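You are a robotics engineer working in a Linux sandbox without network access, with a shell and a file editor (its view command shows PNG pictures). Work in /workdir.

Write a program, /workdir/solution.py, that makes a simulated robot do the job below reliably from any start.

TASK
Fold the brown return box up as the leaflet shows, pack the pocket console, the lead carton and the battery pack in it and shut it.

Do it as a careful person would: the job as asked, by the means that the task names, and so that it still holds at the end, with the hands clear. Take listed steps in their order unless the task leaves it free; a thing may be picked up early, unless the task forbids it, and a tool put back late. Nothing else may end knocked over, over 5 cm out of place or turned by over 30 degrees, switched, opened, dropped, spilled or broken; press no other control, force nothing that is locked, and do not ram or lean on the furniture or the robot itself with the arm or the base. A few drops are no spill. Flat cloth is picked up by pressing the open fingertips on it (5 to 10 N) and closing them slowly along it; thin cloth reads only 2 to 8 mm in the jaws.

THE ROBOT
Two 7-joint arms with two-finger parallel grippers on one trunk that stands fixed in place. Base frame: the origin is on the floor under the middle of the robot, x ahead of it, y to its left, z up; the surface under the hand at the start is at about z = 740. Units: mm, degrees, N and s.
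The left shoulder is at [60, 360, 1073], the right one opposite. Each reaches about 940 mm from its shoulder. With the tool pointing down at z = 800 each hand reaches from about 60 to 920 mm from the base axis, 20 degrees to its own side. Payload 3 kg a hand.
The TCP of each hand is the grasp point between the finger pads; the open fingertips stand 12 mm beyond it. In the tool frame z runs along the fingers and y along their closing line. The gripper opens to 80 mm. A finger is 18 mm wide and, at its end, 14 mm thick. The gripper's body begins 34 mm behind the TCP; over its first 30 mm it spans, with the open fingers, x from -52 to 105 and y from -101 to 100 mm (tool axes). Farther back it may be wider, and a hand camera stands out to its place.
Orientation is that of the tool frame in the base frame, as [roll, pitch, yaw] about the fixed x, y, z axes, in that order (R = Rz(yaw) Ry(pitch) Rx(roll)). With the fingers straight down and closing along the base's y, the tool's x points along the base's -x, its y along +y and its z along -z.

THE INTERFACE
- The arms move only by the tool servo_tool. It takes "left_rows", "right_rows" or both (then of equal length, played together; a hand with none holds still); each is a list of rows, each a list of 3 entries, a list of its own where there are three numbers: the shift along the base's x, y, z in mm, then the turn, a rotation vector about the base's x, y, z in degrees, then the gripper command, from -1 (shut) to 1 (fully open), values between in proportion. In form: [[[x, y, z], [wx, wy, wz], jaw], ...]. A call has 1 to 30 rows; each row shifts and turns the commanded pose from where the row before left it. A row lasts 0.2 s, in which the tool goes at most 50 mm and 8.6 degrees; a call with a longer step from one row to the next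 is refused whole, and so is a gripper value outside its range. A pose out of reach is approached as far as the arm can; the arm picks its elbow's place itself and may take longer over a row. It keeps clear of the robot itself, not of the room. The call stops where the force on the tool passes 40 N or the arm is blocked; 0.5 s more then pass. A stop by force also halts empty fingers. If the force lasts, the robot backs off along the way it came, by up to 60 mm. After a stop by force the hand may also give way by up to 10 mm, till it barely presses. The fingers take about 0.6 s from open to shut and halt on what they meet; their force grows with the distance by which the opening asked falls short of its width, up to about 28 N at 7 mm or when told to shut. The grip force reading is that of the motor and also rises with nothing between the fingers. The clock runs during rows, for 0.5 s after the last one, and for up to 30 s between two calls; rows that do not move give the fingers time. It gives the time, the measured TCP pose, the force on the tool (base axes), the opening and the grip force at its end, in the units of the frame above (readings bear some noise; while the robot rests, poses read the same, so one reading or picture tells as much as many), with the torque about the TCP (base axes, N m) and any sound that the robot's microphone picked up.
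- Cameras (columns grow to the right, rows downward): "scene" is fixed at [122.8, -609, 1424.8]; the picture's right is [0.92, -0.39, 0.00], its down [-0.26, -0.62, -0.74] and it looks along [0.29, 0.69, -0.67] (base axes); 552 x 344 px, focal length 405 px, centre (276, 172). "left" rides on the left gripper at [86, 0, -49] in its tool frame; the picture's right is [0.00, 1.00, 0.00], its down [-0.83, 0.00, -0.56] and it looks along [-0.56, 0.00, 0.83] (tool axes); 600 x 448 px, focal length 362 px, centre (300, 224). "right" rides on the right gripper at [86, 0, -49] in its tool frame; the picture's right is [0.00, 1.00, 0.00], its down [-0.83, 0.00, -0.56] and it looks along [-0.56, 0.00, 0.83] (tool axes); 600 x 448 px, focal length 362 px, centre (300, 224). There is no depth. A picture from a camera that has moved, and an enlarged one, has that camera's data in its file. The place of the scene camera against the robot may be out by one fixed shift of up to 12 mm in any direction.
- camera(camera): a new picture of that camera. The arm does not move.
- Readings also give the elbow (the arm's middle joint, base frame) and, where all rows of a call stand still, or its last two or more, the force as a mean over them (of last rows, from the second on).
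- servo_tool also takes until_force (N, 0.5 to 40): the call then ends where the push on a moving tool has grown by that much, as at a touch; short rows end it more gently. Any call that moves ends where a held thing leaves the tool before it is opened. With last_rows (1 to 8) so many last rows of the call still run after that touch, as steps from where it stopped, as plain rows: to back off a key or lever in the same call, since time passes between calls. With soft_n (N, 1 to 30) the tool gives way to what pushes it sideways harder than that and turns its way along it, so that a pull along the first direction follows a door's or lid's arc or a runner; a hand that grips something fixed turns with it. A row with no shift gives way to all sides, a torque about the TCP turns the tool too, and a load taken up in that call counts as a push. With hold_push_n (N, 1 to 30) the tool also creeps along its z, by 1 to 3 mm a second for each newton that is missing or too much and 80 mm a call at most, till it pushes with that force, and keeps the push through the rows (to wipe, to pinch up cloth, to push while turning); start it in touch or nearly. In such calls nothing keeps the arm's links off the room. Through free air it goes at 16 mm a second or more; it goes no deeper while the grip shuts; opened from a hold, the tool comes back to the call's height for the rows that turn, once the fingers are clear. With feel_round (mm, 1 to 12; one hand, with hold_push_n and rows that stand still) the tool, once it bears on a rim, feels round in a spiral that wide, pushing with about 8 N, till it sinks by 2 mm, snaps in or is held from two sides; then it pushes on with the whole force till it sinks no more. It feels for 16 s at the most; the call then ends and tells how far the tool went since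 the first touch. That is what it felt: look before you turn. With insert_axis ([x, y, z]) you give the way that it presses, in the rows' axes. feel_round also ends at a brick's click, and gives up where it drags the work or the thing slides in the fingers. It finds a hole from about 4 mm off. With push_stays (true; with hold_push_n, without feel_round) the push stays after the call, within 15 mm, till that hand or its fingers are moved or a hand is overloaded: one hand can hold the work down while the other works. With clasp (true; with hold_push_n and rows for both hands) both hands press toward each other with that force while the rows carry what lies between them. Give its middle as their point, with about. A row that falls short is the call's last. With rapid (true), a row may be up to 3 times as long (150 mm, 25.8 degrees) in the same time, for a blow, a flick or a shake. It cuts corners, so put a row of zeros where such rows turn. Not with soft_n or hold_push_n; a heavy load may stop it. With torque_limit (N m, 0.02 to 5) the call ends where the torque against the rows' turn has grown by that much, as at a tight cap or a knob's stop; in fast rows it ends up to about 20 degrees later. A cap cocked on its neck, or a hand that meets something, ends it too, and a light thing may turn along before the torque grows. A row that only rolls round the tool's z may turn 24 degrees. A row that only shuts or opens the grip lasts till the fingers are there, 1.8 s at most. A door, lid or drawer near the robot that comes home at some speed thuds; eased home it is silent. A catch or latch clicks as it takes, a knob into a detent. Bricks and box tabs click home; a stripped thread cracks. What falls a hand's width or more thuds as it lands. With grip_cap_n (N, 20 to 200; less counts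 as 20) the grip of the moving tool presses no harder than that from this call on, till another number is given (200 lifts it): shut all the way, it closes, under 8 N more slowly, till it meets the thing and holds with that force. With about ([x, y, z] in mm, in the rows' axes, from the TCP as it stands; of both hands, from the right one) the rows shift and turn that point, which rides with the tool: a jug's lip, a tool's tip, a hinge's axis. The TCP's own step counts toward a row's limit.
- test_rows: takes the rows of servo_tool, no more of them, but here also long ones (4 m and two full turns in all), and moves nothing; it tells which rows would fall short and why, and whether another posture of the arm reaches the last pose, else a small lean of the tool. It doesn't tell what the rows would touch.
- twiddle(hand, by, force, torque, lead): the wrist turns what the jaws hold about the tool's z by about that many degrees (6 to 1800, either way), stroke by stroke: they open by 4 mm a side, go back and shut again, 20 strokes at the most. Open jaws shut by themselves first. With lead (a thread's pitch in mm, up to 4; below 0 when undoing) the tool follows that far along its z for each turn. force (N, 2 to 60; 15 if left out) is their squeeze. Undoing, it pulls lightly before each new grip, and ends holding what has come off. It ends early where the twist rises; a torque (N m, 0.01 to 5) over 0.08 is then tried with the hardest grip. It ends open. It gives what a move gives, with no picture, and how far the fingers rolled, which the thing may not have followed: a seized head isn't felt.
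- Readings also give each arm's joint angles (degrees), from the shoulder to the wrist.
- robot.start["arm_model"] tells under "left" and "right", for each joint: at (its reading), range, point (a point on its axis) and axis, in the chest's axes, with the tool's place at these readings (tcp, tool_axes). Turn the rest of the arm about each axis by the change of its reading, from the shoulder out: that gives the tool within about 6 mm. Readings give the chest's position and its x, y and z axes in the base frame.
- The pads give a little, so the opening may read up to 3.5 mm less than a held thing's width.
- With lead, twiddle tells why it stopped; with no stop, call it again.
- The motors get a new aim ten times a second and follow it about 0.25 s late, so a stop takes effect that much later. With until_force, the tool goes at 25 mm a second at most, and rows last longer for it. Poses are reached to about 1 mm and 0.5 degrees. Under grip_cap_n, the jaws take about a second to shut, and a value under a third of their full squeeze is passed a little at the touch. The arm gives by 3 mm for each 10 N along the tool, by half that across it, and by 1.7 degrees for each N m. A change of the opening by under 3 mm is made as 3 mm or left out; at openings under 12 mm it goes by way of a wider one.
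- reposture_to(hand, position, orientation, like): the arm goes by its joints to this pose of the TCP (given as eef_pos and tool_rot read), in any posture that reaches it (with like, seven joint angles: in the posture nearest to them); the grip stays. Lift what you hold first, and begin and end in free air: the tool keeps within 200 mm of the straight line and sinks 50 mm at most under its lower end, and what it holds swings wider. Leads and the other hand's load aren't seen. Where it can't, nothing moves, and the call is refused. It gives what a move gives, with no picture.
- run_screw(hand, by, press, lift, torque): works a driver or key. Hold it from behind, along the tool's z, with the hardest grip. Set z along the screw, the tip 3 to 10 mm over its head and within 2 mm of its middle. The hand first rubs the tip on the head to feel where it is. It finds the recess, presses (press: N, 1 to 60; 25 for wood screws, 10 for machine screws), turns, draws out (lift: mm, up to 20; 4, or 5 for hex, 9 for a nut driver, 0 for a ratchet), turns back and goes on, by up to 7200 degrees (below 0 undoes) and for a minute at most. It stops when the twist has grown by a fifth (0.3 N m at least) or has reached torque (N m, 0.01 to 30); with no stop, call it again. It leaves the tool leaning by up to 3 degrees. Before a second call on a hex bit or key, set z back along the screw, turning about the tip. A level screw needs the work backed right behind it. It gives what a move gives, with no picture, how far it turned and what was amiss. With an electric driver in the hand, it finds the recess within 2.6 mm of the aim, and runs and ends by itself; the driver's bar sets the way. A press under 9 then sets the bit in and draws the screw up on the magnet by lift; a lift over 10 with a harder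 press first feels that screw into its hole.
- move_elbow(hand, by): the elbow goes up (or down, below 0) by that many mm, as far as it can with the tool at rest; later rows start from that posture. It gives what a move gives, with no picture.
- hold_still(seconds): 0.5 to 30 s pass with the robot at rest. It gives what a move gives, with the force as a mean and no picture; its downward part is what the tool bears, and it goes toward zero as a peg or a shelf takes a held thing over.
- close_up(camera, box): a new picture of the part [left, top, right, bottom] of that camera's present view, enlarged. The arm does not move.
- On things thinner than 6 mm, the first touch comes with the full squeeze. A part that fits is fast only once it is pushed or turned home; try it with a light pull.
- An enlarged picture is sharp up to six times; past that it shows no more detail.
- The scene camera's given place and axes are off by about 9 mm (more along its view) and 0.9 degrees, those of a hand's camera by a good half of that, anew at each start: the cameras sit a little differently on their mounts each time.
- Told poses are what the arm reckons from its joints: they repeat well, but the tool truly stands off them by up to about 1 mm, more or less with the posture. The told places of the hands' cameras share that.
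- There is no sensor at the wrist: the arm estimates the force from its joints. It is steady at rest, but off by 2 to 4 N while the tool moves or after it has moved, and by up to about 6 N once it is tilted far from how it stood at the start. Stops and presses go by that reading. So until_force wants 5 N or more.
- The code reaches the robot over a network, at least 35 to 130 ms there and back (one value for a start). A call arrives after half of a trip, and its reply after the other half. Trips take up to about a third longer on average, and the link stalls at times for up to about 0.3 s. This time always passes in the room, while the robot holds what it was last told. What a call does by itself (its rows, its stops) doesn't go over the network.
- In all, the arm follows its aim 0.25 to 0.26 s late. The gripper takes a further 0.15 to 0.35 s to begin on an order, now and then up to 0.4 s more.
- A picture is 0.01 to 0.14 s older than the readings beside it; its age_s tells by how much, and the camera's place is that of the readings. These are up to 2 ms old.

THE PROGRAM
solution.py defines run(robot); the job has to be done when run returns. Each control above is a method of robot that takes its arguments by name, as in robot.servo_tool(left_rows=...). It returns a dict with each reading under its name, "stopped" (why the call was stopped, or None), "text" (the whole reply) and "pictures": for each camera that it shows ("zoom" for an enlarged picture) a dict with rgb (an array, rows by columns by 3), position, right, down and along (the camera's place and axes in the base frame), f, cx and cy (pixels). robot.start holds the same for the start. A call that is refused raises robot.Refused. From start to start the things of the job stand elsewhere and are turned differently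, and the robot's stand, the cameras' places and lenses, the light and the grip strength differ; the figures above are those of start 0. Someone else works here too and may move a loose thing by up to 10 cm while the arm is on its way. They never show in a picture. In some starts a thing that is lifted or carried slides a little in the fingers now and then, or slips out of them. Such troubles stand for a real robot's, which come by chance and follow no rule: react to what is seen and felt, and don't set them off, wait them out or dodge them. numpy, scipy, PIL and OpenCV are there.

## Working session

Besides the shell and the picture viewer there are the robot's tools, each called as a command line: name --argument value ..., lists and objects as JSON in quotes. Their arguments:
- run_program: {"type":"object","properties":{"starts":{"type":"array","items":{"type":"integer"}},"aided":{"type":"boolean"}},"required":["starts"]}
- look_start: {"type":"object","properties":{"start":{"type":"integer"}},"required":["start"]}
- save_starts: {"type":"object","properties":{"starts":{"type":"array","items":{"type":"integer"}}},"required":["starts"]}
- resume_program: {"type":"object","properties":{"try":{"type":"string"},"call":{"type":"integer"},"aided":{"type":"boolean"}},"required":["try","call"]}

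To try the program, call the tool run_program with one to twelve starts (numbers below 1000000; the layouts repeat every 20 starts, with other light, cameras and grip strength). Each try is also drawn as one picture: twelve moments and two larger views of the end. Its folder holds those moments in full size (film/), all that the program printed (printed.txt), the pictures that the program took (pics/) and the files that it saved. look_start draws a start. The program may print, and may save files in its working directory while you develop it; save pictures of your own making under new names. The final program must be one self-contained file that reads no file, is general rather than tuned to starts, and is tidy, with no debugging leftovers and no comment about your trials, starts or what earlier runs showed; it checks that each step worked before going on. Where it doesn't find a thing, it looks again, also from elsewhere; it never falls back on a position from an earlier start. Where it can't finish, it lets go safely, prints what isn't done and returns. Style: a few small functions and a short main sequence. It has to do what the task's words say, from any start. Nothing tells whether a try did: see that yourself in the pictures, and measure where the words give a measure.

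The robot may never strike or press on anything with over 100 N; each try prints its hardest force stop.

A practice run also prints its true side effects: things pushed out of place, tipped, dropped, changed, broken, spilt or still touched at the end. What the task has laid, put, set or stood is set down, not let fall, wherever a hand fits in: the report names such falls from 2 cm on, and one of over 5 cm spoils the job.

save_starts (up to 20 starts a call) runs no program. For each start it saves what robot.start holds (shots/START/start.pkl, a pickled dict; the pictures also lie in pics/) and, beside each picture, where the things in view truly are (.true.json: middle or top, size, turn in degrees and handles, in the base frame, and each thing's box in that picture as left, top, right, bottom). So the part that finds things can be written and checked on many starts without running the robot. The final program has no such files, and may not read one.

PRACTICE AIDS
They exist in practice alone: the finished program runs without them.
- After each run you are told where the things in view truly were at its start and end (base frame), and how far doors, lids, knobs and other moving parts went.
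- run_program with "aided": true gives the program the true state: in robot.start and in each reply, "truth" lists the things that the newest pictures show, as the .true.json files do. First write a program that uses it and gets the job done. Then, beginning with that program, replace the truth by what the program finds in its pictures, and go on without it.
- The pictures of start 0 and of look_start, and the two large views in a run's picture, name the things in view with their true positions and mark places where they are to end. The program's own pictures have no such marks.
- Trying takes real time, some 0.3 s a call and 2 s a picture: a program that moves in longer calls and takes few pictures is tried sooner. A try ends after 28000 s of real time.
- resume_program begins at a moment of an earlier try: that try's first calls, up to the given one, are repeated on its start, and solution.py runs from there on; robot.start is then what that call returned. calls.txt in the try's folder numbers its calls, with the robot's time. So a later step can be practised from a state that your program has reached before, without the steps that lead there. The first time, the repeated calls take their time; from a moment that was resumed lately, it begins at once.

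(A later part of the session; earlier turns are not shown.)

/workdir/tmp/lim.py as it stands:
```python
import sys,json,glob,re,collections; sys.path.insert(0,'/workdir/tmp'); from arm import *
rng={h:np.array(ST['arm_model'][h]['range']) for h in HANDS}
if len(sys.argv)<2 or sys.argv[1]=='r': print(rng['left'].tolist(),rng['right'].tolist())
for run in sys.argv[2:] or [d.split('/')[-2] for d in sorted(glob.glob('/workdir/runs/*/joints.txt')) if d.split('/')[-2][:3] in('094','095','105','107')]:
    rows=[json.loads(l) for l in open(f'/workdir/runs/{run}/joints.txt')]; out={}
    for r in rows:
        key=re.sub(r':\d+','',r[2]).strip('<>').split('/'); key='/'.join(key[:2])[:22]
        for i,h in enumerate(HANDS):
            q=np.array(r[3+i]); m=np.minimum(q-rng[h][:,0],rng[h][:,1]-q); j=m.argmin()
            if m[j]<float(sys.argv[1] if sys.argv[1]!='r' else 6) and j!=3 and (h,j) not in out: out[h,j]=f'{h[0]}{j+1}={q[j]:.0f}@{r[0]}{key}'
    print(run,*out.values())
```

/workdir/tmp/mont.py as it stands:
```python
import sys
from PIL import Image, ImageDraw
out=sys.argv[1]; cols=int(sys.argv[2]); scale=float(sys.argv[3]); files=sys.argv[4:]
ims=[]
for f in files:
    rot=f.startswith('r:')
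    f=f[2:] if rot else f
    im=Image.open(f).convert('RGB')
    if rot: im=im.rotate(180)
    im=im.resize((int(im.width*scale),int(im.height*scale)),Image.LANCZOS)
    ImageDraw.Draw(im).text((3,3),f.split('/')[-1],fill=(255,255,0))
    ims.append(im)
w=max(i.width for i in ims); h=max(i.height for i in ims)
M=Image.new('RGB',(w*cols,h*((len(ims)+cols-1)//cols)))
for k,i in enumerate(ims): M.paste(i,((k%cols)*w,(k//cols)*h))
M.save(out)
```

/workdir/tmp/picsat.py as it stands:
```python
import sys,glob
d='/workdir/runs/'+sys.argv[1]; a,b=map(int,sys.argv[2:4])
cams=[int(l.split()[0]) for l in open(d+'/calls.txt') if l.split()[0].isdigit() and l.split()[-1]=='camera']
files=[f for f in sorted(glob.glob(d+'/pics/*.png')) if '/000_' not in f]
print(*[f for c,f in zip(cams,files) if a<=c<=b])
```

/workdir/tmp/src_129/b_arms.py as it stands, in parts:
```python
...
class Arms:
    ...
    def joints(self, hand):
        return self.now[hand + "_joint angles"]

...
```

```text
start 3: the program ran to its end; ended at 952 s after 473 calls; force stops 2, the hardest at 40 N; side effects: none; picture: runs/130_start3/film.png
truly, at the start (base frame, mm): brown return box middle [619.0, 244.0, 741.0], turned 4.0 degrees; pocket console middle [619.0, -87.0, 757.0], turned -141.0 degrees; brown return box inside top [619.0, 246.0, 743.0], turned 4.0 degrees; lead carton middle [671.0, -160.0, 758.0], turned -148.0 degrees; battery pack middle [721.0, -229.0, 756.0], turned -138.0 degrees; brown return box left side middle [497.0, 236.0, 741.0], turned to 0.0 degrees (shut 90.0, open 0.0); brown return box left front ear middle [504.0, 134.0, 741.0], turned to -0.0 degrees (shut 90.0, open 0.0); brown return box left back ear middle [491.0, 338.0, 741.0], turned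 to 0.0 degrees (shut 90.0, open 0.0); brown return box front wall middle [626.0, 142.0, 741.0], turned to -0.0 degrees (shut 90.0, open 0.0); brown return box back wall middle [613.0, 346.0, 741.0], turned to -0.0 degrees (shut 90.0, open 0.0); order board middle [665.0, -152.0, 744.0], turned -144.0 degrees; brown return box wall top middle [628.0, 113.0, 741.0], turned to -0.0 degrees (shut 90.0, open 0.0); brown return box inner wall middle [630.0, 85.0, 741.0], turned to -0.0 degrees (shut 90.0, open 0.0); brown return box right side middle [741.0, 252.0, 741.0], turned to 0.0 degrees (shut 90.0, open 0.0); brown return box left lid wing middle [495.0, 439.0, 741.0], turned to 0.0 degrees (shut 90.0, open 0.0); brown return box lid middle [607.0, 443.0, 741.0], turned to 0.0 degrees (shut 90.0, open 0.0)
truly, at the end (base frame, mm): brown return box middle [565.0, 79.0, 741.0], turned 4.0 degrees; brown return box inside top [565.0, 81.0, 743.0], turned 4.0 degrees; brown return box wall top middle [571.0, 6.0, 792.0], turned to 92.9 degrees (shut 90.0, open 0.0); brown return box lid middle [565.0, 86.0, 789.0], turned to 94.7 degrees (shut 90.0, open 0.0); brown return box front wall middle [571.0, 2.0, 767.0], turned to 89.5 degrees (shut 90.0, open 0.0); order board middle [666.0, -152.0, 744.0], turned -144.0 degrees; brown return box inner wall middle [571.0, 9.0, 767.0], turned to 86.3 degrees (shut 90.0, open 0.0); brown return box lid flap middle [570.0, 14.0, 765.0], turned to 85.0 degrees (shut 90.0, open 0.0); brown return box back wall middle [559.0, 156.0, 767.0], turned to 87.7 degrees (shut 90.0, open 0.0); brown return box left lid wing middle [474.0, 76.0, 770.0], turned to 92.2 degrees (shut 90.0, open 0.0); brown return box right lid wing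 middle [657.0, 91.0, 770.0], turned to 88.7 degrees (shut 90.0, open 0.0); brown return box left side middle [469.0, 71.0, 767.0], turned to 89.7 degrees (shut 90.0, open 0.0); brown return box right side middle [662.0, 86.0, 767.0], turned to 89.7 degrees (shut 90.0, open 0.0); yellow cloth middle [949.0, -214.0, 766.0], its own corners [[950.0, -232.0, 741.0], [941.0, -108.0, 741.0], [927.0, -293.0, 755.0], [970.0, -327.0, 741.0]], 20% lying open
truly, parts that move: brown return box left side turns from 90 (shut) to 0 (open) degrees: 0 at the start, 0 to 146.5 on the way, 89.7 at the end; brown return box left front ear turns from 90 (shut) to 0 (open) degrees: -0 at the start, -24 to 144.8 on the way, 89.6 at the end; brown return box left back ear turns from 90 (shut) to 0 (open) degrees: 0 at the start, -24.3 to 145.2 on the way, 89.5 at the end; brown return box front wall turns from 90 (shut) to 0 (open) degrees: -0 at the start, -0 to 90.6 on the way, 89.5 at the end; brown return box back wall turns from 90 (shut) to 0 (open) degrees: -0 at the start, -1.6 to 90.5 on the way, 87.7 at the end; brown return box wall top turns from 90 (shut) to 0 (open) degrees: -0 at the start, -0.1 to 92.9 on the way, 92.9 at the end; brown return box inner wall turns from 90 (shut) to 0 (open) degrees: -0 at the start, -0 to 109.9 on the way, 86.3 at the end; brown return box right side turns from 90 (shut) to 0 (open) degrees: 0 at the start, 0 to 153.6 on the way, 89.7 at the end

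start 72: the program ran to its end; ended at 1106 s after 526 calls; force stops 1, the hardest at 44 N; side effects: none; picture: runs/130_start72/film.png
truly, at the start (base frame, mm): brown return box middle [489.0, 133.0, 741.0], turned 21.0 degrees; pocket console middle [513.0, -263.0, 757.0], turned 64.0 degrees; brown return box inside top [489.0, 135.0, 743.0], turned 21.0 degrees; lead carton middle [435.0, -219.0, 758.0], turned 57.0 degrees; battery pack middle [361.0, -177.0, 756.0], turned 67.0 degrees; brown return box right side middle [603.0, 177.0, 741.0], turned to 0.0 degrees (shut 90.0, open 0.0); brown return box right back ear middle [567.0, 272.0, 741.0], turned to 0.0 degrees (shut 90.0, open 0.0); brown return box back wall middle [453.0, 229.0, 741.0], turned to -0.0 degrees (shut 90.0, open 0.0); brown return box right front ear middle [640.0, 81.0, 741.0], turned to -0.0 degrees (shut 90.0, open 0.0); brown return box front wall middle [526.0, 38.0, 741.0], turned to -0.0 degrees (shut 90.0, open 0.0); order board middle [444.0, -224.0, 744.0], turned 61.0 degrees; brown return box right lid wing middle [521.0, 362.0, 741.0], turned to 0.0 degrees (shut 90.0, open 0.0); brown return box lid middle [418.0, 320.0, 741.0], turned to 0.0 degrees (shut 90.0, open 0.0); brown return box wall top middle [536.0, 11.0, 741.0], turned to -0.0 degrees (shut 90.0, open 0.0); box leaflet middle [798.0, 67.0, 873.0], turned -110.0 degrees; yellow cloth middle [749.0, -313.0, 766.0], its own corners [[750.0, -331.0, 741.0], [741.0, -208.0, 741.0], [727.0, -393.0, 755.0], [770.0, -427.0, 741.0]], 20% lying open
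truly, at the end (base frame, mm): brown return box middle [436.0, 158.0, 741.0], turned 5.0 degrees; brown return box inside top [436.0, 159.0, 743.0], turned 5.0 degrees; brown return box wall top middle [442.0, 84.0, 792.0], turned to 93.1 degrees (shut 90.0, open 0.0); brown return box lid middle [435.0, 165.0, 790.0], turned to 94.3 degrees (shut 90.0, open 0.0); brown return box front wall middle [443.0, 81.0, 767.0], turned to 89.5 degrees (shut 90.0, open 0.0); brown return box inner wall middle [442.0, 88.0, 767.0], turned to 86.1 degrees (shut 90.0, open 0.0); brown return box lid flap middle [442.0, 93.0, 766.0], turned to 85.4 degrees (shut 90.0, open 0.0); brown return box back wall middle [429.0, 235.0, 767.0], turned to 87.6 degrees (shut 90.0, open 0.0); brown return box left lid wing middle [344.0, 154.0, 770.0], turned to 91.7 degrees (shut 90.0, open 0.0); brown return box right lid wing middle [527.0, 170.0, 770.0], turned to 88.9 degrees (shut 90.0, open 0.0); brown return box left side middle [340.0, 149.0, 767.0], turned to 89.6 degrees (shut 90.0, open 0.0); brown return box right side middle [532.0, 166.0, 767.0], turned to 89.6 degrees (shut 90.0, open 0.0); order board middle [444.0, -224.0, 744.0], turned 61.0 degrees; box leaflet middle [798.0, 67.0, 873.0], turned -110.0 degrees
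truly, parts that move: brown return box right side turns from 90 (shut) to 0 (open) degrees: 0 at the start, 0 to 154.4 on the way, 89.6 at the end; brown return box right back ear turns from 90 (shut) to 0 (open) degrees: 0 at the start, -55.3 to 144.3 on the way, 89.5 at the end; brown return box back wall turns from 90 (shut) to 0 (open) degrees: -0 at the start, -1.8 to 90.5 on the way, 87.6 at the end; brown return box right front ear turns from 90 (shut) to 0 (open) degrees: -0 at the start, -57.6 to 144.9 on the way, 89.6 at the end; brown return box front wall turns from 90 (shut) to 0 (open) degrees: -0 at the start, -0.1 to 90.5 on the way, 89.5 at the end; brown return box right lid wing turns from 90 (shut) to 0 (open) degrees: 0 at the start, 0 to 160.5 on the way, 88.9 at the end; brown return box lid turns from 90 (shut) to 0 (open) degrees: 0 at the start, -0.6 to 94.3 on the way, 94.3 at the end; brown return box wall top turns from 90 (shut) to 0 (open) degrees: -0 at the start, -0.1 to 96.7 on the way, 93.1 at the end

start 25: the program ran to its end; ended at 966 s after 446 calls; force stops 0; side effects: none; picture: runs/130_start25/film.png
truly, at the start (base frame, mm): brown return box middle [469.0, 63.0, 741.0], turned -12.0 degrees; pocket console middle [431.0, -269.0, 757.0], turned -72.0 degrees; brown return box inside top [469.0, 65.0, 743.0], turned -12.0 degrees; lead carton middle [518.0, -245.0, 758.0], turned -79.0 degrees; battery pack middle [600.0, -223.0, 756.0], turned -69.0 degrees; box leaflet middle [797.0, 230.0, 873.0], turned -75.0 degrees; brown return box right lid wing middle [621.0, 238.0, 741.0], turned to 0.0 degrees (shut 90.0, open 0.0); brown return box right back ear middle [610.0, 137.0, 741.0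], turned to 0.0 degrees (shut 90.0, open 0.0); order board middle [508.0, -248.0, 744.0], turned -75.0 degrees; yellow cloth middle [749.0, -313.0, 766.0], its own corners [[750.0, -331.0, 741.0], [741.0, -208.0, 741.0], [727.0, -393.0, 755.0], [770.0, -427.0, 741.0]], 20% lying open; brown return box lid middle [511.0, 258.0, 741.0], turned to 0.0 degrees (shut 90.0, open 0.0); red power lead middle [577.0, -524.0, 743.0]; brown return box back wall middle [491.0, 163.0, 741.0], turned to -0.0 degrees (shut 90.0, open 0.0); red power plug middle [690.0, -500.0, 746.0], turned -90.0 degrees; brown return box right side middle [589.0, 38.0, 741.0], turned to 0.0 degrees (shut 90.0, open 0.0); brown return box lid flap middle [530.0, 349.0, 741.0], turned to 0.0 degrees (shut 90.0, open 0.0)
truly, at the end (base frame, mm): brown return box middle [460.0, 61.0, 741.0], turned 5.0 degrees; brown return box wall top middle [466.0, -12.0, 793.0], turned to 87.6 degrees (shut 90.0, open 0.0); brown return box lid middle [460.0, 68.0, 791.0], turned to 93.4 degrees (shut 90.0, open 0.0); brown return box front wall middle [467.0, -16.0, 767.0], turned to 89.4 degrees (shut 90.0, open 0.0); brown return box inner wall middle [466.0, -9.0, 768.0], turned to 91.6 degrees (shut 90.0, open 0.0); order board middle [508.0, -248.0, 744.0], turned -75.0 degrees; brown return box lid flap middle [466.0, -4.0, 769.0], turned to 86.3 degrees (shut 90.0, open 0.0); brown return box back wall middle [454.0, 138.0, 767.0], turned to 87.7 degrees (shut 90.0, open 0.0); brown return box left lid wing middle [369.0, 58.0, 772.0], turned to 91.6 degrees (shut 90.0, open 0.0); brown return box left side middle [364.0, 53.0, 767.0], turned to 89.4 degrees (shut 90.0, open 0.0); brown return box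 right side middle [557.0, 69.0, 767.0], turned to 89.4 degrees (shut 90.0, open 0.0); yellow cloth middle [749.0, -313.0, 766.0], its own corners [[750.0, -331.0, 741.0], [741.0, -208.0, 741.0], [727.0, -393.0, 755.0], [770.0, -427.0, 741.0]], 20% lying open; box leaflet middle [797.0, 230.0, 873.0], turned -75.0 degrees
truly, parts that move: brown return box right lid wing turns from 90 (shut) to 0 (open) degrees: 0 at the start, 0 to 159.7 on the way, 89.7 at the end; brown return box right back ear turns from 90 (shut) to 0 (open) degrees: 0 at the start, -55.1 to 145.1 on the way, 89.6 at the end; brown return box lid turns from 90 (shut) to 0 (open) degrees: 0 at the start, -0.6 to 93.4 on the way, 93.4 at the end; brown return box back wall turns from 90 (shut) to 0 (open) degrees: -0 at the start, -1.7 to 90.5 on the way, 87.7 at the end; brown return box right side turns from 90 (shut) to 0 (open) degrees: 0 at the start, 0 to 154 on the way, 89.4 at the end; brown return box lid flap turns from 90 (shut) to 0 (open) degrees: 0 at the start, -37 to 115 on the way, 86.3 at the end; brown return box left back ear turns from 90 (shut) to 0 (open) degrees: 0 at the start, -27.3 to 145.5 on the way, 89.4 at the end; brown return box left lid wing turns from 90 (shut) to 0 (open) degrees: 0 at the start, 0 to 156.8 on the way, 91.6 at the end

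start 38: the program ran to its end; ended at 950 s after 445 calls; force stops 0; side effects: none; picture: runs/130_start38/film.png
truly, at the start (base frame, mm): brown return box middle [536.0, 205.0, 741.0], turned 4.0 degrees; pocket console middle [670.0, -245.0, 757.0], turned 60.0 degrees; brown return box inside top [536.0, 207.0, 743.0], turned 4.0 degrees; lead carton middle [594.0, -196.0, 758.0], turned 53.0 degrees; battery pack middle [523.0, -150.0, 756.0], turned 63.0 degrees; order board middle [603.0, -202.0, 744.0], turned 57.0 degrees; brown return box right back ear middle [650.0, 316.0, 741.0], turned to 0.0 degrees (shut 90.0, open 0.0); brown return box back wall middle [528.0, 307.0, 741.0], turned to -0.0 degrees (shut 90.0, open 0.0); brown return box right side middle [658.0, 214.0, 741.0], turned to 0.0 degrees (shut 90.0, open 0.0); brown return box right lid wing middle [632.0, 415.0, 741.0], turned to 0.0 degrees (shut 90.0, open 0.0); brown return box lid middle [521.0, 404.0, 741.0], turned to 0.0 degrees (shut 90.0, open 0.0); brown return box right front ear middle [665.0, 112.0, 741.0], turned to -0.0 degrees (shut 90.0, open 0.0); brown return box left back ear middle [407.0, 298.0, 741.0], turned to 0.0 degrees (shut 90.0, open 0.0); brown return box front wall middle [543.0, 103.0, 741.0], turned to -0.0 degrees (shut 90.0, open 0.0); brown return box lid flap middle [514.0, 496.0, 741.0], turned to 0.0 degrees (shut 90.0, open 0.0); brown return box left lid wing middle [410.0, 399.0, 741.0], turned to 0.0 degrees (shut 90.0, open 0.0)
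truly, at the end (base frame, mm): brown return box middle [530.0, 82.0, 741.0], turned 6.0 degrees; brown return box wall top middle [538.0, 9.0, 793.0], turned to 85.3 degrees (shut 90.0, open 0.0); brown return box lid middle [529.0, 89.0, 791.0], turned to 93.5 degrees (shut 90.0, open 0.0); order board middle [603.0, -202.0, 744.0], turned 57.0 degrees; brown return box front wall middle [538.0, 5.0, 767.0], turned to 89.4 degrees (shut 90.0, open 0.0); brown return box inner wall middle [537.0, 12.0, 768.0], turned to 93.9 degrees (shut 90.0, open 0.0); brown return box lid flap middle [537.0, 17.0, 769.0], turned to 86.3 degrees (shut 90.0, open 0.0); brown return box back wall middle [522.0, 159.0, 767.0], turned to 87.6 degrees (shut 90.0, open 0.0); brown return box left lid wing middle [439.0, 76.0, 772.0], turned to 91.7 degrees (shut 90.0, open 0.0); brown return box right lid wing middle [621.0, 96.0, 772.0], turned to 89.2 degrees (shut 90.0, open 0.0); brown return box left side middle [434.0, 71.0, 767.0], turned to 89.4 degrees (shut 90.0, open 0.0); brown return box right side middle [626.0, 92.0, 767.0], turned to 89.4 degrees (shut 90.0, open 0.0); yellow cloth middle [899.0, -263.0, 766.0], its own corners [[900.0, -281.0, 741.0], [891.0, -158.0, 741.0], [877.0, -343.0, 755.0], [920.0, -377.0, 741.0]], 20% lying open
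truly, parts that move: brown return box right back ear turns from 90 (shut) to 0 (open) degrees: 0 at the start, -55.5 to 145.3 on the way, 89.5 at the end; brown return box back wall turns from 90 (shut) to 0 (open) degrees: -0 at the start, -2 to 90.5 on the way, 87.6 at the end; brown return box right side turns from 90 (shut) to 0 (open) degrees: 0 at the start, 0 to 154.1 on the way, 89.4 at the end; brown return box right lid wing turns from 90 (shut) to 0 (open) degrees: 0 at the start, 0 to 157.7 on the way, 89.2 at the end; brown return box lid turns from 90 (shut) to 0 (open) degrees: 0 at the start, -0.5 to 93.5 on the way, 93.5 at the end; brown return box right front ear turns from 90 (shut) to 0 (open) degrees: -0 at the start, -56.7 to 144.9 on the way, 89.6 at the end; brown return box left back ear turns from 90 (shut) to 0 (open) degrees: 0 at the start, -24 to 145.4 on the way, 89.5 at the end; brown return box front wall turns from 90 (shut) to 0 (open) degrees: -0 at the start, -0.2 to 90.6 on the way, 89.4 at the end

start 8: the program ran to its end; ended at 991 s after 481 calls; force stops 0; side effects: none; picture: runs/130_start8/film.png
truly, at the start (base frame, mm): brown return box middle [416.0, 185.0, 741.0], turned 17.0 degrees; pocket console middle [580.0, -197.0, 757.0], turned 12.0 degrees; brown return box inside top [415.0, 186.0, 743.0], turned 17.0 degrees; lead carton middle [565.0, -109.0, 758.0], turned 5.0 degrees; battery pack middle [551.0, -25.0, 756.0], turned 15.0 degrees; brown return box right side middle [533.0, 220.0, 741.0], turned to 0.0 degrees (shut 90.0, open 0.0); brown return box right back ear middle [503.0, 318.0, 741.0], turned to 0.0 degrees (shut 90.0, open 0.0); brown return box right front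 ear middle [562.0, 122.0, 741.0], turned to -0.0 degrees (shut 90.0, open 0.0); order board middle [567.0, -119.0, 744.0], turned 9.0 degrees; brown return box back wall middle [386.0, 283.0, 741.0], turned to -0.0 degrees (shut 90.0, open 0.0); brown return box front wall middle [446.0, 87.0, 741.0], turned to -0.0 degrees (shut 90.0, open 0.0); brown return box right lid wing middle [463.0, 411.0, 741.0], turned to 0.0 degrees (shut 90.0, open 0.0); brown return box wall top middle [454.0, 59.0, 741.0], turned to -0.0 degrees (shut 90.0, open 0.0); yellow cloth middle [749.0, -213.0, 766.0], its own corners [[750.0, -231.0, 741.0], [741.0, -108.0, 741.0], [727.0, -293.0, 755.0], [770.0, -327.0, 741.0]], 20% lying open; box leaflet middle [840.0, 252.0, 873.0], turned -76.0 degrees; brown return box inner wall middle [462.0, 32.0, 741.0], turned to -0.0 degrees (shut 90.0, open 0.0)
truly, at the end (base frame, mm): brown return box middle [436.0, 155.0, 741.0], turned 6.0 degrees; brown return box inside top [436.0, 157.0, 743.0], turned 6.0 degrees; brown return box wall top middle [444.0, 82.0, 793.0], turned to 89.4 degrees (shut 90.0, open 0.0); brown return box lid middle [436.0, 162.0, 790.0], turned to 94.3 degrees (shut 90.0, open 0.0); brown return box front wall middle [444.0, 79.0, 767.0], turned to 89.4 degrees (shut 90.0, open 0.0); brown return box inner wall middle [443.0, 86.0, 767.0], turned to 89.8 degrees (shut 90.0, open 0.0); brown return box lid flap middle [443.0, 91.0, 766.0], turned to 85.4 degrees (shut 90.0, open 0.0); brown return box back wall middle [429.0, 233.0, 767.0], turned to 87.7 degrees (shut 90.0, open 0.0); order board middle [567.0, -119.0, 744.0], turned 9.0 degrees; brown return box left lid wing middle [345.0, 151.0, 770.0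], turned to 91.7 degrees (shut 90.0, open 0.0); brown return box right lid wing middle [528.0, 169.0, 770.0], turned to 89.1 degrees (shut 90.0, open 0.0); brown return box left side middle [340.0, 146.0, 767.0], turned to 89.6 degrees (shut 90.0, open 0.0); brown return box right side middle [533.0, 165.0, 767.0], turned to 89.6 degrees (shut 90.0, open 0.0); yellow cloth middle [749.0, -213.0, 766.0], its own corners [[750.0, -231.0, 741.0], [741.0, -108.0, 741.0], [727.0, -293.0, 755.0], [770.0, -327.0, 741.0]], 20% lying open
truly, parts that move: brown return box right side turns from 90 (shut) to 0 (open) degrees: 0 at the start, 0 to 154.2 on the way, 89.6 at the end; brown return box right back ear turns from 90 (shut) to 0 (open) degrees: 0 at the start, -54.5 to 145.1 on the way, 89.6 at the end; brown return box right front ear turns from 90 (shut) to 0 (open) degrees: -0 at the start, -57.1 to 144.6 on the way, 89.6 at the end; brown return box back wall turns from 90 (shut) to 0 (open) degrees: -0 at the start, -1.7 to 90.5 on the way, 87.7 at the end; brown return box front wall turns from 90 (shut) to 0 (open) degrees: -0 at the start, -0 to 90.6 on the way, 89.4 at the end; brown return box right lid wing turns from 90 (shut) to 0 (open) degrees: 0 at the start, 0 to 159.3 on the way, 89.1 at the end; brown return box wall top turns from 90 (shut) to 0 (open) degrees: -0 at the start, -0.2 to 92.8 on the way, 89.4 at the end; brown return box inner wall turns from 90 (shut) to 0 (open) degrees: -0 at the start, -0 to 110.4 on the way, 89.8 at the end

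start 30: the program ran to its end; ended at 938 s after 446 calls; force stops 1, the hardest at 40 N; side effects: none; picture: runs/130_start30/film.png
truly, at the start (base frame, mm): brown return box middle [516.0, 75.0, 741.0], turned -23.0 degrees; pocket console middle [592.0, -257.0, 757.0], turned 128.0 degrees; brown return box inside top [517.0, 77.0, 743.0], turned -23.0 degrees; lead carton middle [518.0, -309.0, 758.0], turned 121.0 degrees; battery pack middle [448.0, -357.0, 756.0], turned 131.0 degrees; brown return box left front ear middle [364.0, 28.0, 741.0], turned to -0.0 degrees (shut 90.0, open 0.0); order board middle [526.0, -303.0, 744.0], turned 125.0 degrees; brown return box left side middle [404.0, 123.0, 741.0], turned to 0.0 degrees (shut 90.0, open 0.0); brown return box front wall middle [476.0, -19.0, 741.0], turned to -0.0 degrees (shut 90.0, open 0.0); brown return box wall top middle [465.0, -46.0, 741.0], turned to -0.0 degrees (shut 90.0, open 0.0); brown return box inner wall middle [454.0, -72.0, 741.0], turned to -0.0 degrees (shut 90.0, open 0.0); brown return box left back ear middle [443.0, 216.0, 741.0], turned to 0.0 degrees (shut 90.0, open 0.0); brown return box back wall middle [556.0, 169.0, 741.0], turned to -0.0 degrees (shut 90.0, open 0.0); brown return box right front ear middle [589.0, -67.0, 741.0], turned to -0.0 degrees (shut 90.0, open 0.0); brown return box right side middle [629.0, 27.0, 741.0], turned to 0.0 degrees (shut 90.0, open 0.0); red power lead middle [627.0, -624.0, 743.0]
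truly, at the end (base frame, mm): brown return box middle [528.0, 65.0, 741.0], turned 6.0 degrees; brown return box inside top [528.0, 66.0, 743.0], turned 6.0 degrees; brown return box wall top middle [536.0, -8.0, 793.0], turned to 88.5 degrees (shut 90.0, open 0.0); brown return box lid middle [527.0, 72.0, 791.0], turned to 93.7 degrees (shut 90.0, open 0.0); brown return box front wall middle [536.0, -12.0, 767.0], turned to 89.4 degrees (shut 90.0, open 0.0); brown return box inner wall middle [536.0, -5.0, 768.0], turned to 90.7 degrees (shut 90.0, open 0.0); brown return box lid flap middle [535.0, 0.0, 768.0], turned to 86.0 degrees (shut 90.0, open 0.0); brown return box back wall middle [520.0, 142.0, 767.0], turned to 87.6 degrees (shut 90.0, open 0.0); brown return box left lid wing middle [437.0, 59.0, 771.0], turned to 91.5 degrees (shut 90.0, open 0.0); brown return box right lid wing middle [619.0, 79.0, 771.0], turned to 89.4 degrees (shut 90.0, open 0.0); order board middle [526.0, -303.0, 744.0], turned 125.0 degrees; brown return box left side middle [432.0, 54.0, 767.0], turned to 89.5 degrees (shut 90.0, open 0.0); brown return box right side middle [624.0, 75.0, 767.0], turned to 89.5 degrees (shut 90.0, open 0.0); box leaflet middle [887.0, 43.0, 873.0], turned -91.0 degrees
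truly, parts that move: brown return box left front ear turns from 90 (shut) to 0 (open) degrees: -0 at the start, -27.8 to 144.9 on the way, 89.6 at the end; brown return box left side turns from 90 (shut) to 0 (open) degrees: 0 at the start, 0 to 148.1 on the way, 89.5 at the end; brown return box front wall turns from 90 (shut) to 0 (open) degrees: -0 at the start, -0.1 to 90.5 on the way, 89.4 at the end; brown return box wall top turns from 90 (shut) to 0 (open) degrees: -0 at the start, -0.1 to 93.6 on the way, 88.5 at the end; brown return box inner wall turns from 90 (shut) to 0 (open) degrees: -0 at the start, -0 to 109.2 on the way, 90.7 at the end; brown return box left back ear turns from 90 (shut) to 0 (open) degrees: 0 at the start, -27.8 to 144.8 on the way, 89.5 at the end; brown return box back wall turns from 90 (shut) to 0 (open) degrees: -0 at the start, -1.7 to 90.5 on the way, 87.6 at the end; brown return box right front ear turns from 90 (shut) to 0 (open) degrees: -0 at the start, -57.5 to 145.4 on the way, 89.6 at the end

start 16: the program ran to its end; ended at 947 s after 453 calls; force stops 0; side effects: none; picture: runs/130_start16/film.png
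truly, at the start (base frame, mm): brown return box middle [474.0, 181.0, 741.0], turned 23.0 degrees; pocket console middle [527.0, -152.0, 757.0], turned -179.0 degrees; brown return box inside top [474.0, 182.0, 743.0], turned 23.0 degrees; lead carton middle [525.0, -242.0, 758.0], turned 174.0 degrees; battery pack middle [522.0, -327.0, 756.0], turned -176.0 degrees; box leaflet middle [805.0, 169.0, 873.0], turned -75.0 degrees; brown return box right side middle [586.0, 229.0, 741.0], turned to 0.0 degrees (shut 90.0, open 0.0); brown return box right front ear middle [627.0, 135.0, 741.0], turned to -0.0 degrees (shut 90.0, open 0.0); brown return box right back ear middle [546.0, 323.0, 741.0], turned to 0.0 degrees (shut 90.0, open 0.0); yellow cloth middle [749.0, -314.0, 766.0], its own corners [[750.0, -332.0, 741.0], [741.0, -208.0, 741.0], [727.0, -393.0, 755.0], [770.0, -427.0, 741.0]], 20% lying open; order board middle [525.0, -232.0, 744.0], turned 178.0 degrees; brown return box front wall middle [515.0, 87.0, 741.0], turned to -0.0 degrees (shut 90.0, open 0.0); brown return box back wall middle [434.0, 274.0, 741.0], turned to -0.0 degrees (shut 90.0, open 0.0); brown return box wall top middle [527.0, 60.0, 741.0], turned to -0.0 degrees (shut 90.0, open 0.0); brown return box right lid wing middle [496.0, 411.0, 741.0], turned to 0.0 degrees (shut 90.0, open 0.0); brown return box inner wall middle [538.0, 34.0, 741.0], turned to -0.0 degrees (shut 90.0, open 0.0)
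truly, at the end (base frame, mm): brown return box middle [460.0, 108.0, 741.0], turned 5.0 degrees; brown return box inside top [460.0, 110.0, 743.0], turned 5.0 degrees; brown return box wall top middle [466.0, 35.0, 793.0], turned to 88.6 degrees (shut 90.0, open 0.0); brown return box lid middle [459.0, 115.0, 790.0], turned to 94.2 degrees (shut 90.0, open 0.0); brown return box front wall middle [466.0, 31.0, 767.0], turned to 89.4 degrees (shut 90.0, open 0.0); brown return box inner wall middle [466.0, 39.0, 768.0], turned to 90.6 degrees (shut 90.0, open 0.0); brown return box lid flap middle [465.0, 43.0, 767.0], turned to 85.6 degrees (shut 90.0, open 0.0); brown return box back wall middle [453.0, 185.0, 767.0], turned to 87.6 degrees (shut 90.0, open 0.0); order board middle [525.0, -232.0, 744.0], turned 178.0 degrees; brown return box left lid wing middle [368.0, 105.0, 771.0], turned to 91.2 degrees (shut 90.0, open 0.0); brown return box right lid wing middle [551.0, 120.0, 771.0], turned to 89.8 degrees (shut 90.0, open 0.0); brown return box left side middle [363.0, 100.0, 767.0], turned to 89.6 degrees (shut 90.0, open 0.0); brown return box right side middle [556.0, 116.0, 767.0], turned to 89.6 degrees (shut 90.0, open 0.0); box leaflet middle [805.0, 169.0, 873.0], turned -75.0 degrees; yellow cloth middle [749.0, -314.0, 766.0], its own corners [[750.0, -332.0, 741.0], [741.0, -208.0, 741.0], [727.0, -393.0, 755.0], [770.0, -427.0, 741.0]], 20% lying open
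truly, parts that move: brown return box right side turns from 90 (shut) to 0 (open) degrees: 0 at the start, 0 to 153.9 on the way, 89.6 at the end; brown return box right front ear turns from 90 (shut) to 0 (open) degrees: -0 at the start, -55.9 to 144.8 on the way, 89.6 at the end; brown return box right back ear turns from 90 (shut) to 0 (open) degrees: 0 at the start, -55 to 145.1 on the way, 89.6 at the end; brown return box front wall turns from 90 (shut) to 0 (open) degrees: -0 at the start, -0.1 to 90.5 on the way, 89.4 at the end; brown return box back wall turns from 90 (shut) to 0 (open) degrees: -0 at the start, -1.7 to 90.5 on the way, 87.6 at the end; brown return box wall top turns from 90 (shut) to 0 (open) degrees: -0 at the start, -0.1 to 91.5 on the way, 88.6 at the end; brown return box right lid wing turns from 90 (shut) to 0 (open) degrees: 0 at the start, 0 to 160 on the way, 89.8 at the end; brown return box inner wall turns from 90 (shut) to 0 (open) degrees: -0 at the start, -0 to 110.3 on the way, 90.6 at the end
```

```bash
cd /workdir; ./lb 10 140 14; python3 tmp/lim.py 5 $(ls runs | grep ^130_) 2>&1 | tail -40
```

```text
#### 130_start1 0 21 29 111 169 237 248 275 356 376 430 460 
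 #179 r:JOLT40 <pry_strip:857/catch_edge:714>
#460 back=88 lid=94(112) flap=86
#### 130_start14 0 21 45 125 178 239 249 274 361 386 441 474 
#474 ns=90 top=92(88) inner=87(92) back=88 lid=94(90) flap=86
#### 130_start16 0 20 38 115 164 223 232 256 338 360 421 453 
#453 back=88 lid=94(110) flap=86
#### 130_start17 0 20 30 107 159 222 231 254 338 361 419 450 
 #66 r:JOLT40 <pry_up:726>
#450 F32 top=95(88) inner=84(92) back=88 lid=94(111) flap=86
#### 130_start25 0 21 31 105 154 213 224 251 333 355 413 446 
#446 back=88 lid=93(110) flap=86
#### 130_start3 0 20 46 127 173 240 251 275 360 382 443 473 
#275 err[3.3 0.  0.6] top=85 inner=94 back=3 lid=7 flap=58
 #369 r:JOLT40 <raise_lid:1012>
 #400 r:JOLT40 <pack:1135/<genexpr>:1135/set_down:1107>
#473 err[3.2 0.6 0.4] top=93(88) inner=86(92) back=88 lid=95(90) flap=85
#473 err[3.2 0.6 0.4] top=93(88) inner=86(92) back=88 lid=95(90) flap=85
#### 130_start30 0 19 28 104 154 216 226 249 333 355 416 446 
 #197 r:JOLT40 <seat_tabs:915/press_and_rock:900>
#446 back=88 lid=94(84) flap=86
#### 130_start38 0 20 29 109 158 219 228 252 335 357 415 445 
#445 back=88 lid=94(111) flap=86
#### 130_start72 0 21 48 128 175 296 307 333 418 440 496 526 
PRINT Looking again: the front wall is not doubled over
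 #240 r:JOLT44 <seat_tabs:908/hover:894>
PRINT Looking again: a move was stopped: stopped in row 1 (right hand): the force on the tool pa
#526 top=93(88) inner=86(92) back=88 lid=94(107) flap=85
#### 130_start8 0 21 37 116 164 226 236 260 343 365 449 481 
 #381 r:left-tool <pack:1135/<genexpr>:1135/set_down:1104>
PRINT Looking again: a move was stopped: stopped in row 4 (right hand): the held thing left the 
#481 top=89 inner=90 back=88 lid=94(107) flap=85
130_start1 l7=115@16survey
130_start14
130_start16
130_start17 r5=161@343raise_lid/pin
130_start25
130_start3
130_start30
130_start38
130_start72
130_start8
```

```bash
cd /workdir && for d in runs/130_*; do echo "## $d"; awk '/^== 6/{p=1} p' $d/log.txt | sed 's/^== \([0-9]*\) .* call /=\1 @/' | cut -c1-90 | tr '\n' '|'; echo; done
```

```text
## runs/130_start1
=6 @248|#275 top=89 inner=90 back=4 flap=59|=7 @275|#296 |#321 back=6 fw=34|#340 fw=93|#356 nw=92 fw=90|=8 @356|#376 back=36 flap=41|=9 @376|#380 |#397 |#414 |#430 |=10 @430|#460 back=88 lid=94(112) flap=86|=11 @460|
## runs/130_start14
=6 @249|#274 fs=89 top=83(88) inner=96(92) back=3 lid=5 flap=58|=7 @274|#298 |#323 back=6 fw=35|#343 fw=94|#361 (382,22,5) nw=93 fw=89|=8 @361|#386 top=85 inner=94 back=29 lid=10 flap=38|=9 @386|#390 |#407 |#425 |#441 |=10 @441|#474 ns=90 top=92(88) inner=87(92) back=88 lid=94(90) flap=86|=11 @474|
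## runs/130_start16
=6 @232|#256 top=86 inner=94 back=2 flap=58|=7 @256|#278 |#301 back=4 fw=35|#322 fw=94|#338 nw=92 fw=90|=8 @338|#360 top=88 inner=91 back=34 lid=4 flap=40|=9 @360|#364 |#382 |#401 |#421 |=10 @421|#453 back=88 lid=94(110) flap=86|=11 @453|
## runs/130_start17
=6 @231|#254 top=90 inner=90 back=4 flap=58|=7 @254|#276 |#302 back=6 nw=33(29) fw=33|#322 fw=94|#338 nw=91 fw=90|=8 @338|#361 fs=89 back=35 flap=41|=9 @361|#367 |#385 |#402 |#419 |=10 @419|#450 F32 top=95(88) inner=84(92) back=88 lid=94(111) flap=86|=11 @450|
## runs/130_start25
=6 @224|#251 top=87 inner=92 back=2 flap=58|=7 @251|#272 |#296 fw=33|#317 fw=94|#333 nw=92 fw=90|=8 @333|#355 back=34 lid=3 flap=40|=9 @355|#359 |#377 |#395 |#413 |=10 @413|#446 back=88 lid=93(110) flap=86|=11 @446|
## runs/130_start3
=6 @251|#275 err[3.3 0.  0.6] top=85 inner=94 back=3 lid=7 flap=58|=7 @275|#298 nw=33|#324 fw=34(39)|#343 fw=93|#360 nw=93 fw=89|=8 @360| #369 r:JOLT40 <raise_lid:1012>|#382 top=91 inner=88 back=30(23) lid=17(24) flap=32|=9 @382|#386 back=30(23) lid=17(24)| #400 r:JOLT40 <pack:1135/<genexpr>:1135/set_down:1107>|#407 lid=17(24)|#425 lid=17(24)|#443 lid=17(24)|=10 @443|#473 err[3.2 0.6 0.4] top=93(88) inner=86(92) back=88 lid=95(90) flap=85|=11 @473|
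## runs/130_start30
=6 @226|#249 fs=89 top=88 inner=91 back=3 lid=5 flap=58|=7 @249|#269 nw=32|#294 back=6 fw=35(30)|#315 fw=94|#333 (530,65,6) nw=92 fw=89|=8 @333|#355 back=30 lid=10(5) flap=37(41)|=9 @355|#360 |#378 |#396 |#416 |=10 @416|#446 back=88 lid=94(84) flap=86|=11 @446|
## runs/130_start38
=6 @228|#252 fs=89 top=85 inner=95 back=3 lid=7 flap=58|=7 @252|#273 |#298 back=6 fw=33|#318 fw=93|#335 (532,83,6) nw=92 fw=89|=8 @335|#357 back=29 lid=17 flap=33|=9 @357|#362 |#379 |#396 |#415 |=10 @415|#445 back=88 lid=94(111) flap=86|=11 @445|
## runs/130_start72
=6 @307|#333 top=88 inner=91 back=3 lid=6 flap=59|=7 @333|#355 |#379 fw=35|#401 fw=95|#418 (438,161,5) nw=93 fw=89|=8 @418|#440 lid=17 flap=35|=9 @440|#445 back=30|#463 |#480 |#496 |=10 @496|#526 top=93(88) inner=86(92) back=88 lid=94(107) flap=85|=11 @526|
## runs/130_start8
=6 @236|#260 fs=89(93) top=84(88) inner=95 back=3 lid=5 flap=58|=7 @260|#282 |#306 back=6 fw=35|#326 fw=94|#343 (437,160,5) nw=92 fw=89|=8 @343|#365 lid=12 flap=37|=9 @365|#370 back=29| #381 r:left-tool <pack:1135/<genexpr>:1135/set_down:1104>|PRINT Looking again: a move was stopped: stopped in row 4 (right hand): the held thing lef|#390 |#410 |#429 |#449 |=10 @449|#481 top=89 inner=90 back=88 lid=94(107) flap=85|=11 @481|
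```

```bash
cd /workdir && sed -n '1012p;1104p;1107p;908p;894p' prog.py; awk '/^== 4/{p=1} /^== 5/{p=0} p' runs/130_start72/log.txt | cut -c1-200; sed -n '398,404p' runs/130_start3/calls.txt | cut -c1-260; sed -n '366,372p' runs/130_start3/calls.txt | cut -c1-260
```

```text
    arms.trim(right=astride(26, 20))
    hover(arms)
            if arms.grip("left", 0) < 1:
    arms.travel(height=105, carrying=True, right=raised(shifted(pose, gap=0), 105))
    arms.go("right", shifted(pose, (0, 0, -2), 0), mm=5, carrying=True, until_force=8)
== 4 fold the front wall from call 175
#191 ns=84 top=30(22) inner=3(12)
PRINT Looking again: the front wall is not doubled over
#226 fs=86(92) fbe=76(81) front=50 top=56(63) inner=40(32)
 #240 r:JOLT44 <seat_tabs:908/hover:894>
PRINT Looking again: a move was stopped: stopped in row 1 (right hand): the force on the tool pa
#252 ns=78(88) fs=82(92) top=48(56) inner=50(42)
 #264 r:left-tool <>
#296 ns=90 fs=90 front=89 top=92(88) inner=87(92)
398 804.1 s servo_tool
399 804.9 s servo_tool
400 809.3 s servo_tool
401 810.5 s servo_tool
402 812.2 s servo_tool
403 814.8 s servo_tool
404 817.1 s servo_tool
366 743.5 s servo_tool
367 746.3 s servo_tool
368 747.8 s servo_tool
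369 748.8 s servo_tool
370 750.2 s servo_tool
371 756.7 s servo_tool
372 757.5 s servo_tool
```

View /workdir/runs/130_start3/film.png

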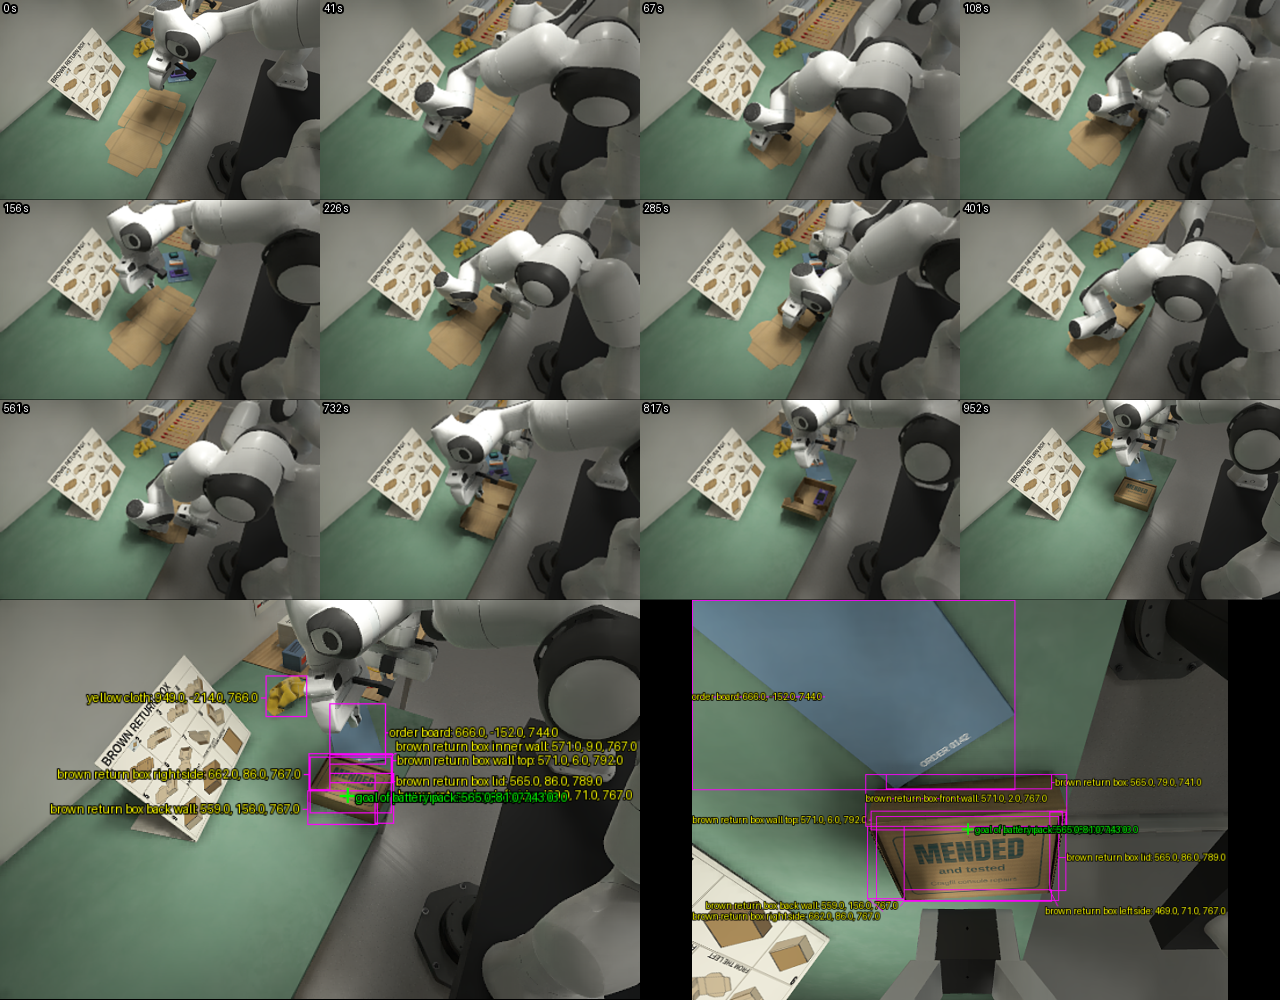

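```bash
cd /workdir && python3 - <<'E'
import json
for l in open('runs/130_start3/joints.txt'):
    r=json.loads(l)
    if 364<=r[0]<=372 or 396<=r[0]<=403: print(r[0],r[2],[round(x) for x in r[3]],[round(x) for x in r[4]],[round(x) for x in r[5]],[round(x) for x in r[6]])
E
python3 tmp/mont.py tmp/m.png 3 0.8 $(python3 tmp/picsat.py 130_start3 378 445) 
```

```text
364 <raise_lid:1009/pin:681> [2, 6, 2, 115, 3, 82, 7] [47, 30, -7, 122, 125, 25, 37] [176, 352, 1378] [222, -201, 1308]
365 <raise_lid:1009/pin:682> [2, 6, 2, 115, 3, 82, 7] [48, 30, -8, 122, 127, 25, 34] [176, 352, 1378] [222, -199, 1306]
366 <raise_lid:1009/pin:682> [2, 6, 2, 115, 3, 82, 7] [48, 30, -8, 122, 128, 25, 33] [176, 352, 1378] [222, -198, 1306]
367 <raise_lid:1010> [-6, 17, 3, 140, 43, 29, -39] [48, 30, -8, 122, 128, 25, 33] [233, 375, 1350] [222, -198, 1305]
368 <raise_lid:1011> [-8, 23, 6, 138, 49, 27, -44] [48, 30, -8, 122, 128, 25, 33] [257, 378, 1333] [222, -198, 1305]
369 <raise_lid:1012> [-8, 23, 6, 138, 50, 27, -44] [48, 30, -8, 122, 127, 25, 34] [258, 378, 1332] [224, -198, 1304]
370 <raise_lid:1012> [-8, 23, 6, 138, 49, 27, -44] [47, 30, -8, 122, 127, 25, 34] [256, 378, 1333] [224, -198, 1304]
371 <raise_lid:1015> [21, 4, 1, 130, -14, 51, 35] [46, 30, -7, 122, 124, 26, 37] [159, 321, 1382] [225, -201, 1306]
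372 <raise_lid:1015> [21, 5, 1, 130, -14, 52, 36] [46, 30, -7, 122, 124, 26, 37] [160, 319, 1381] [225, -201, 1306]
396 <pack:1132/pick:1097> [16, 11, -1, 108, 8, 83, 17] [31, 41, -5, 108, 7, 31, -17] [198, 322, 1366] [293, -227, 1259]
397 <pack:1135/<genexpr>:1135/set_down:1104/give_way:270> [6, 6, -8, 115, 2, 83, 1] [31, 41, -5, 108, 7, 31, -17] [175, 360, 1379] [293, -227, 1259]
398 <pack:1135/<genexpr>:1135/set_down:1104> [6, 6, -8, 115, 2, 83, 2] [38, 34, 6, 105, -5, 41, -48] [175, 360, 1379] [248, -203, 1289]
399 <pack:1135/<genexpr>:1135/set_down:1104> [6, 6, -8, 115, 2, 83, 2] [38, 34, 6, 105, -5, 41, -48] [175, 360, 1379] [249, -203, 1288]
400 <pack:1135/<genexpr>:1135/set_down:1107> [6, 6, -8, 115, 2, 83, 2] [38, 44, 5, 103, -7, 34, -47] [175, 360, 1379] [274, -182, 1243]
401 <pack:1135/<genexpr>:1135/set_down:1110> [6, 6, -8, 115, 2, 83, 2] [38, 44, 5, 103, -7, 34, -47] [175, 360, 1379] [274, -182, 1243]
402 <pack:1135/<genexpr>:1135/set_down:1111> [6, 6, -8, 115, 2, 83, 2] [37, 37, 6, 105, -6, 39, -47] [175, 360, 1379] [257, -199, 1278]
403 <pack:1124/look:534> [6, 6, -8, 115, 2, 83, 2] [18, 6, 5, 126, 14, 44, -75] [175, 360, 1379] [169, -318, 1378]
```

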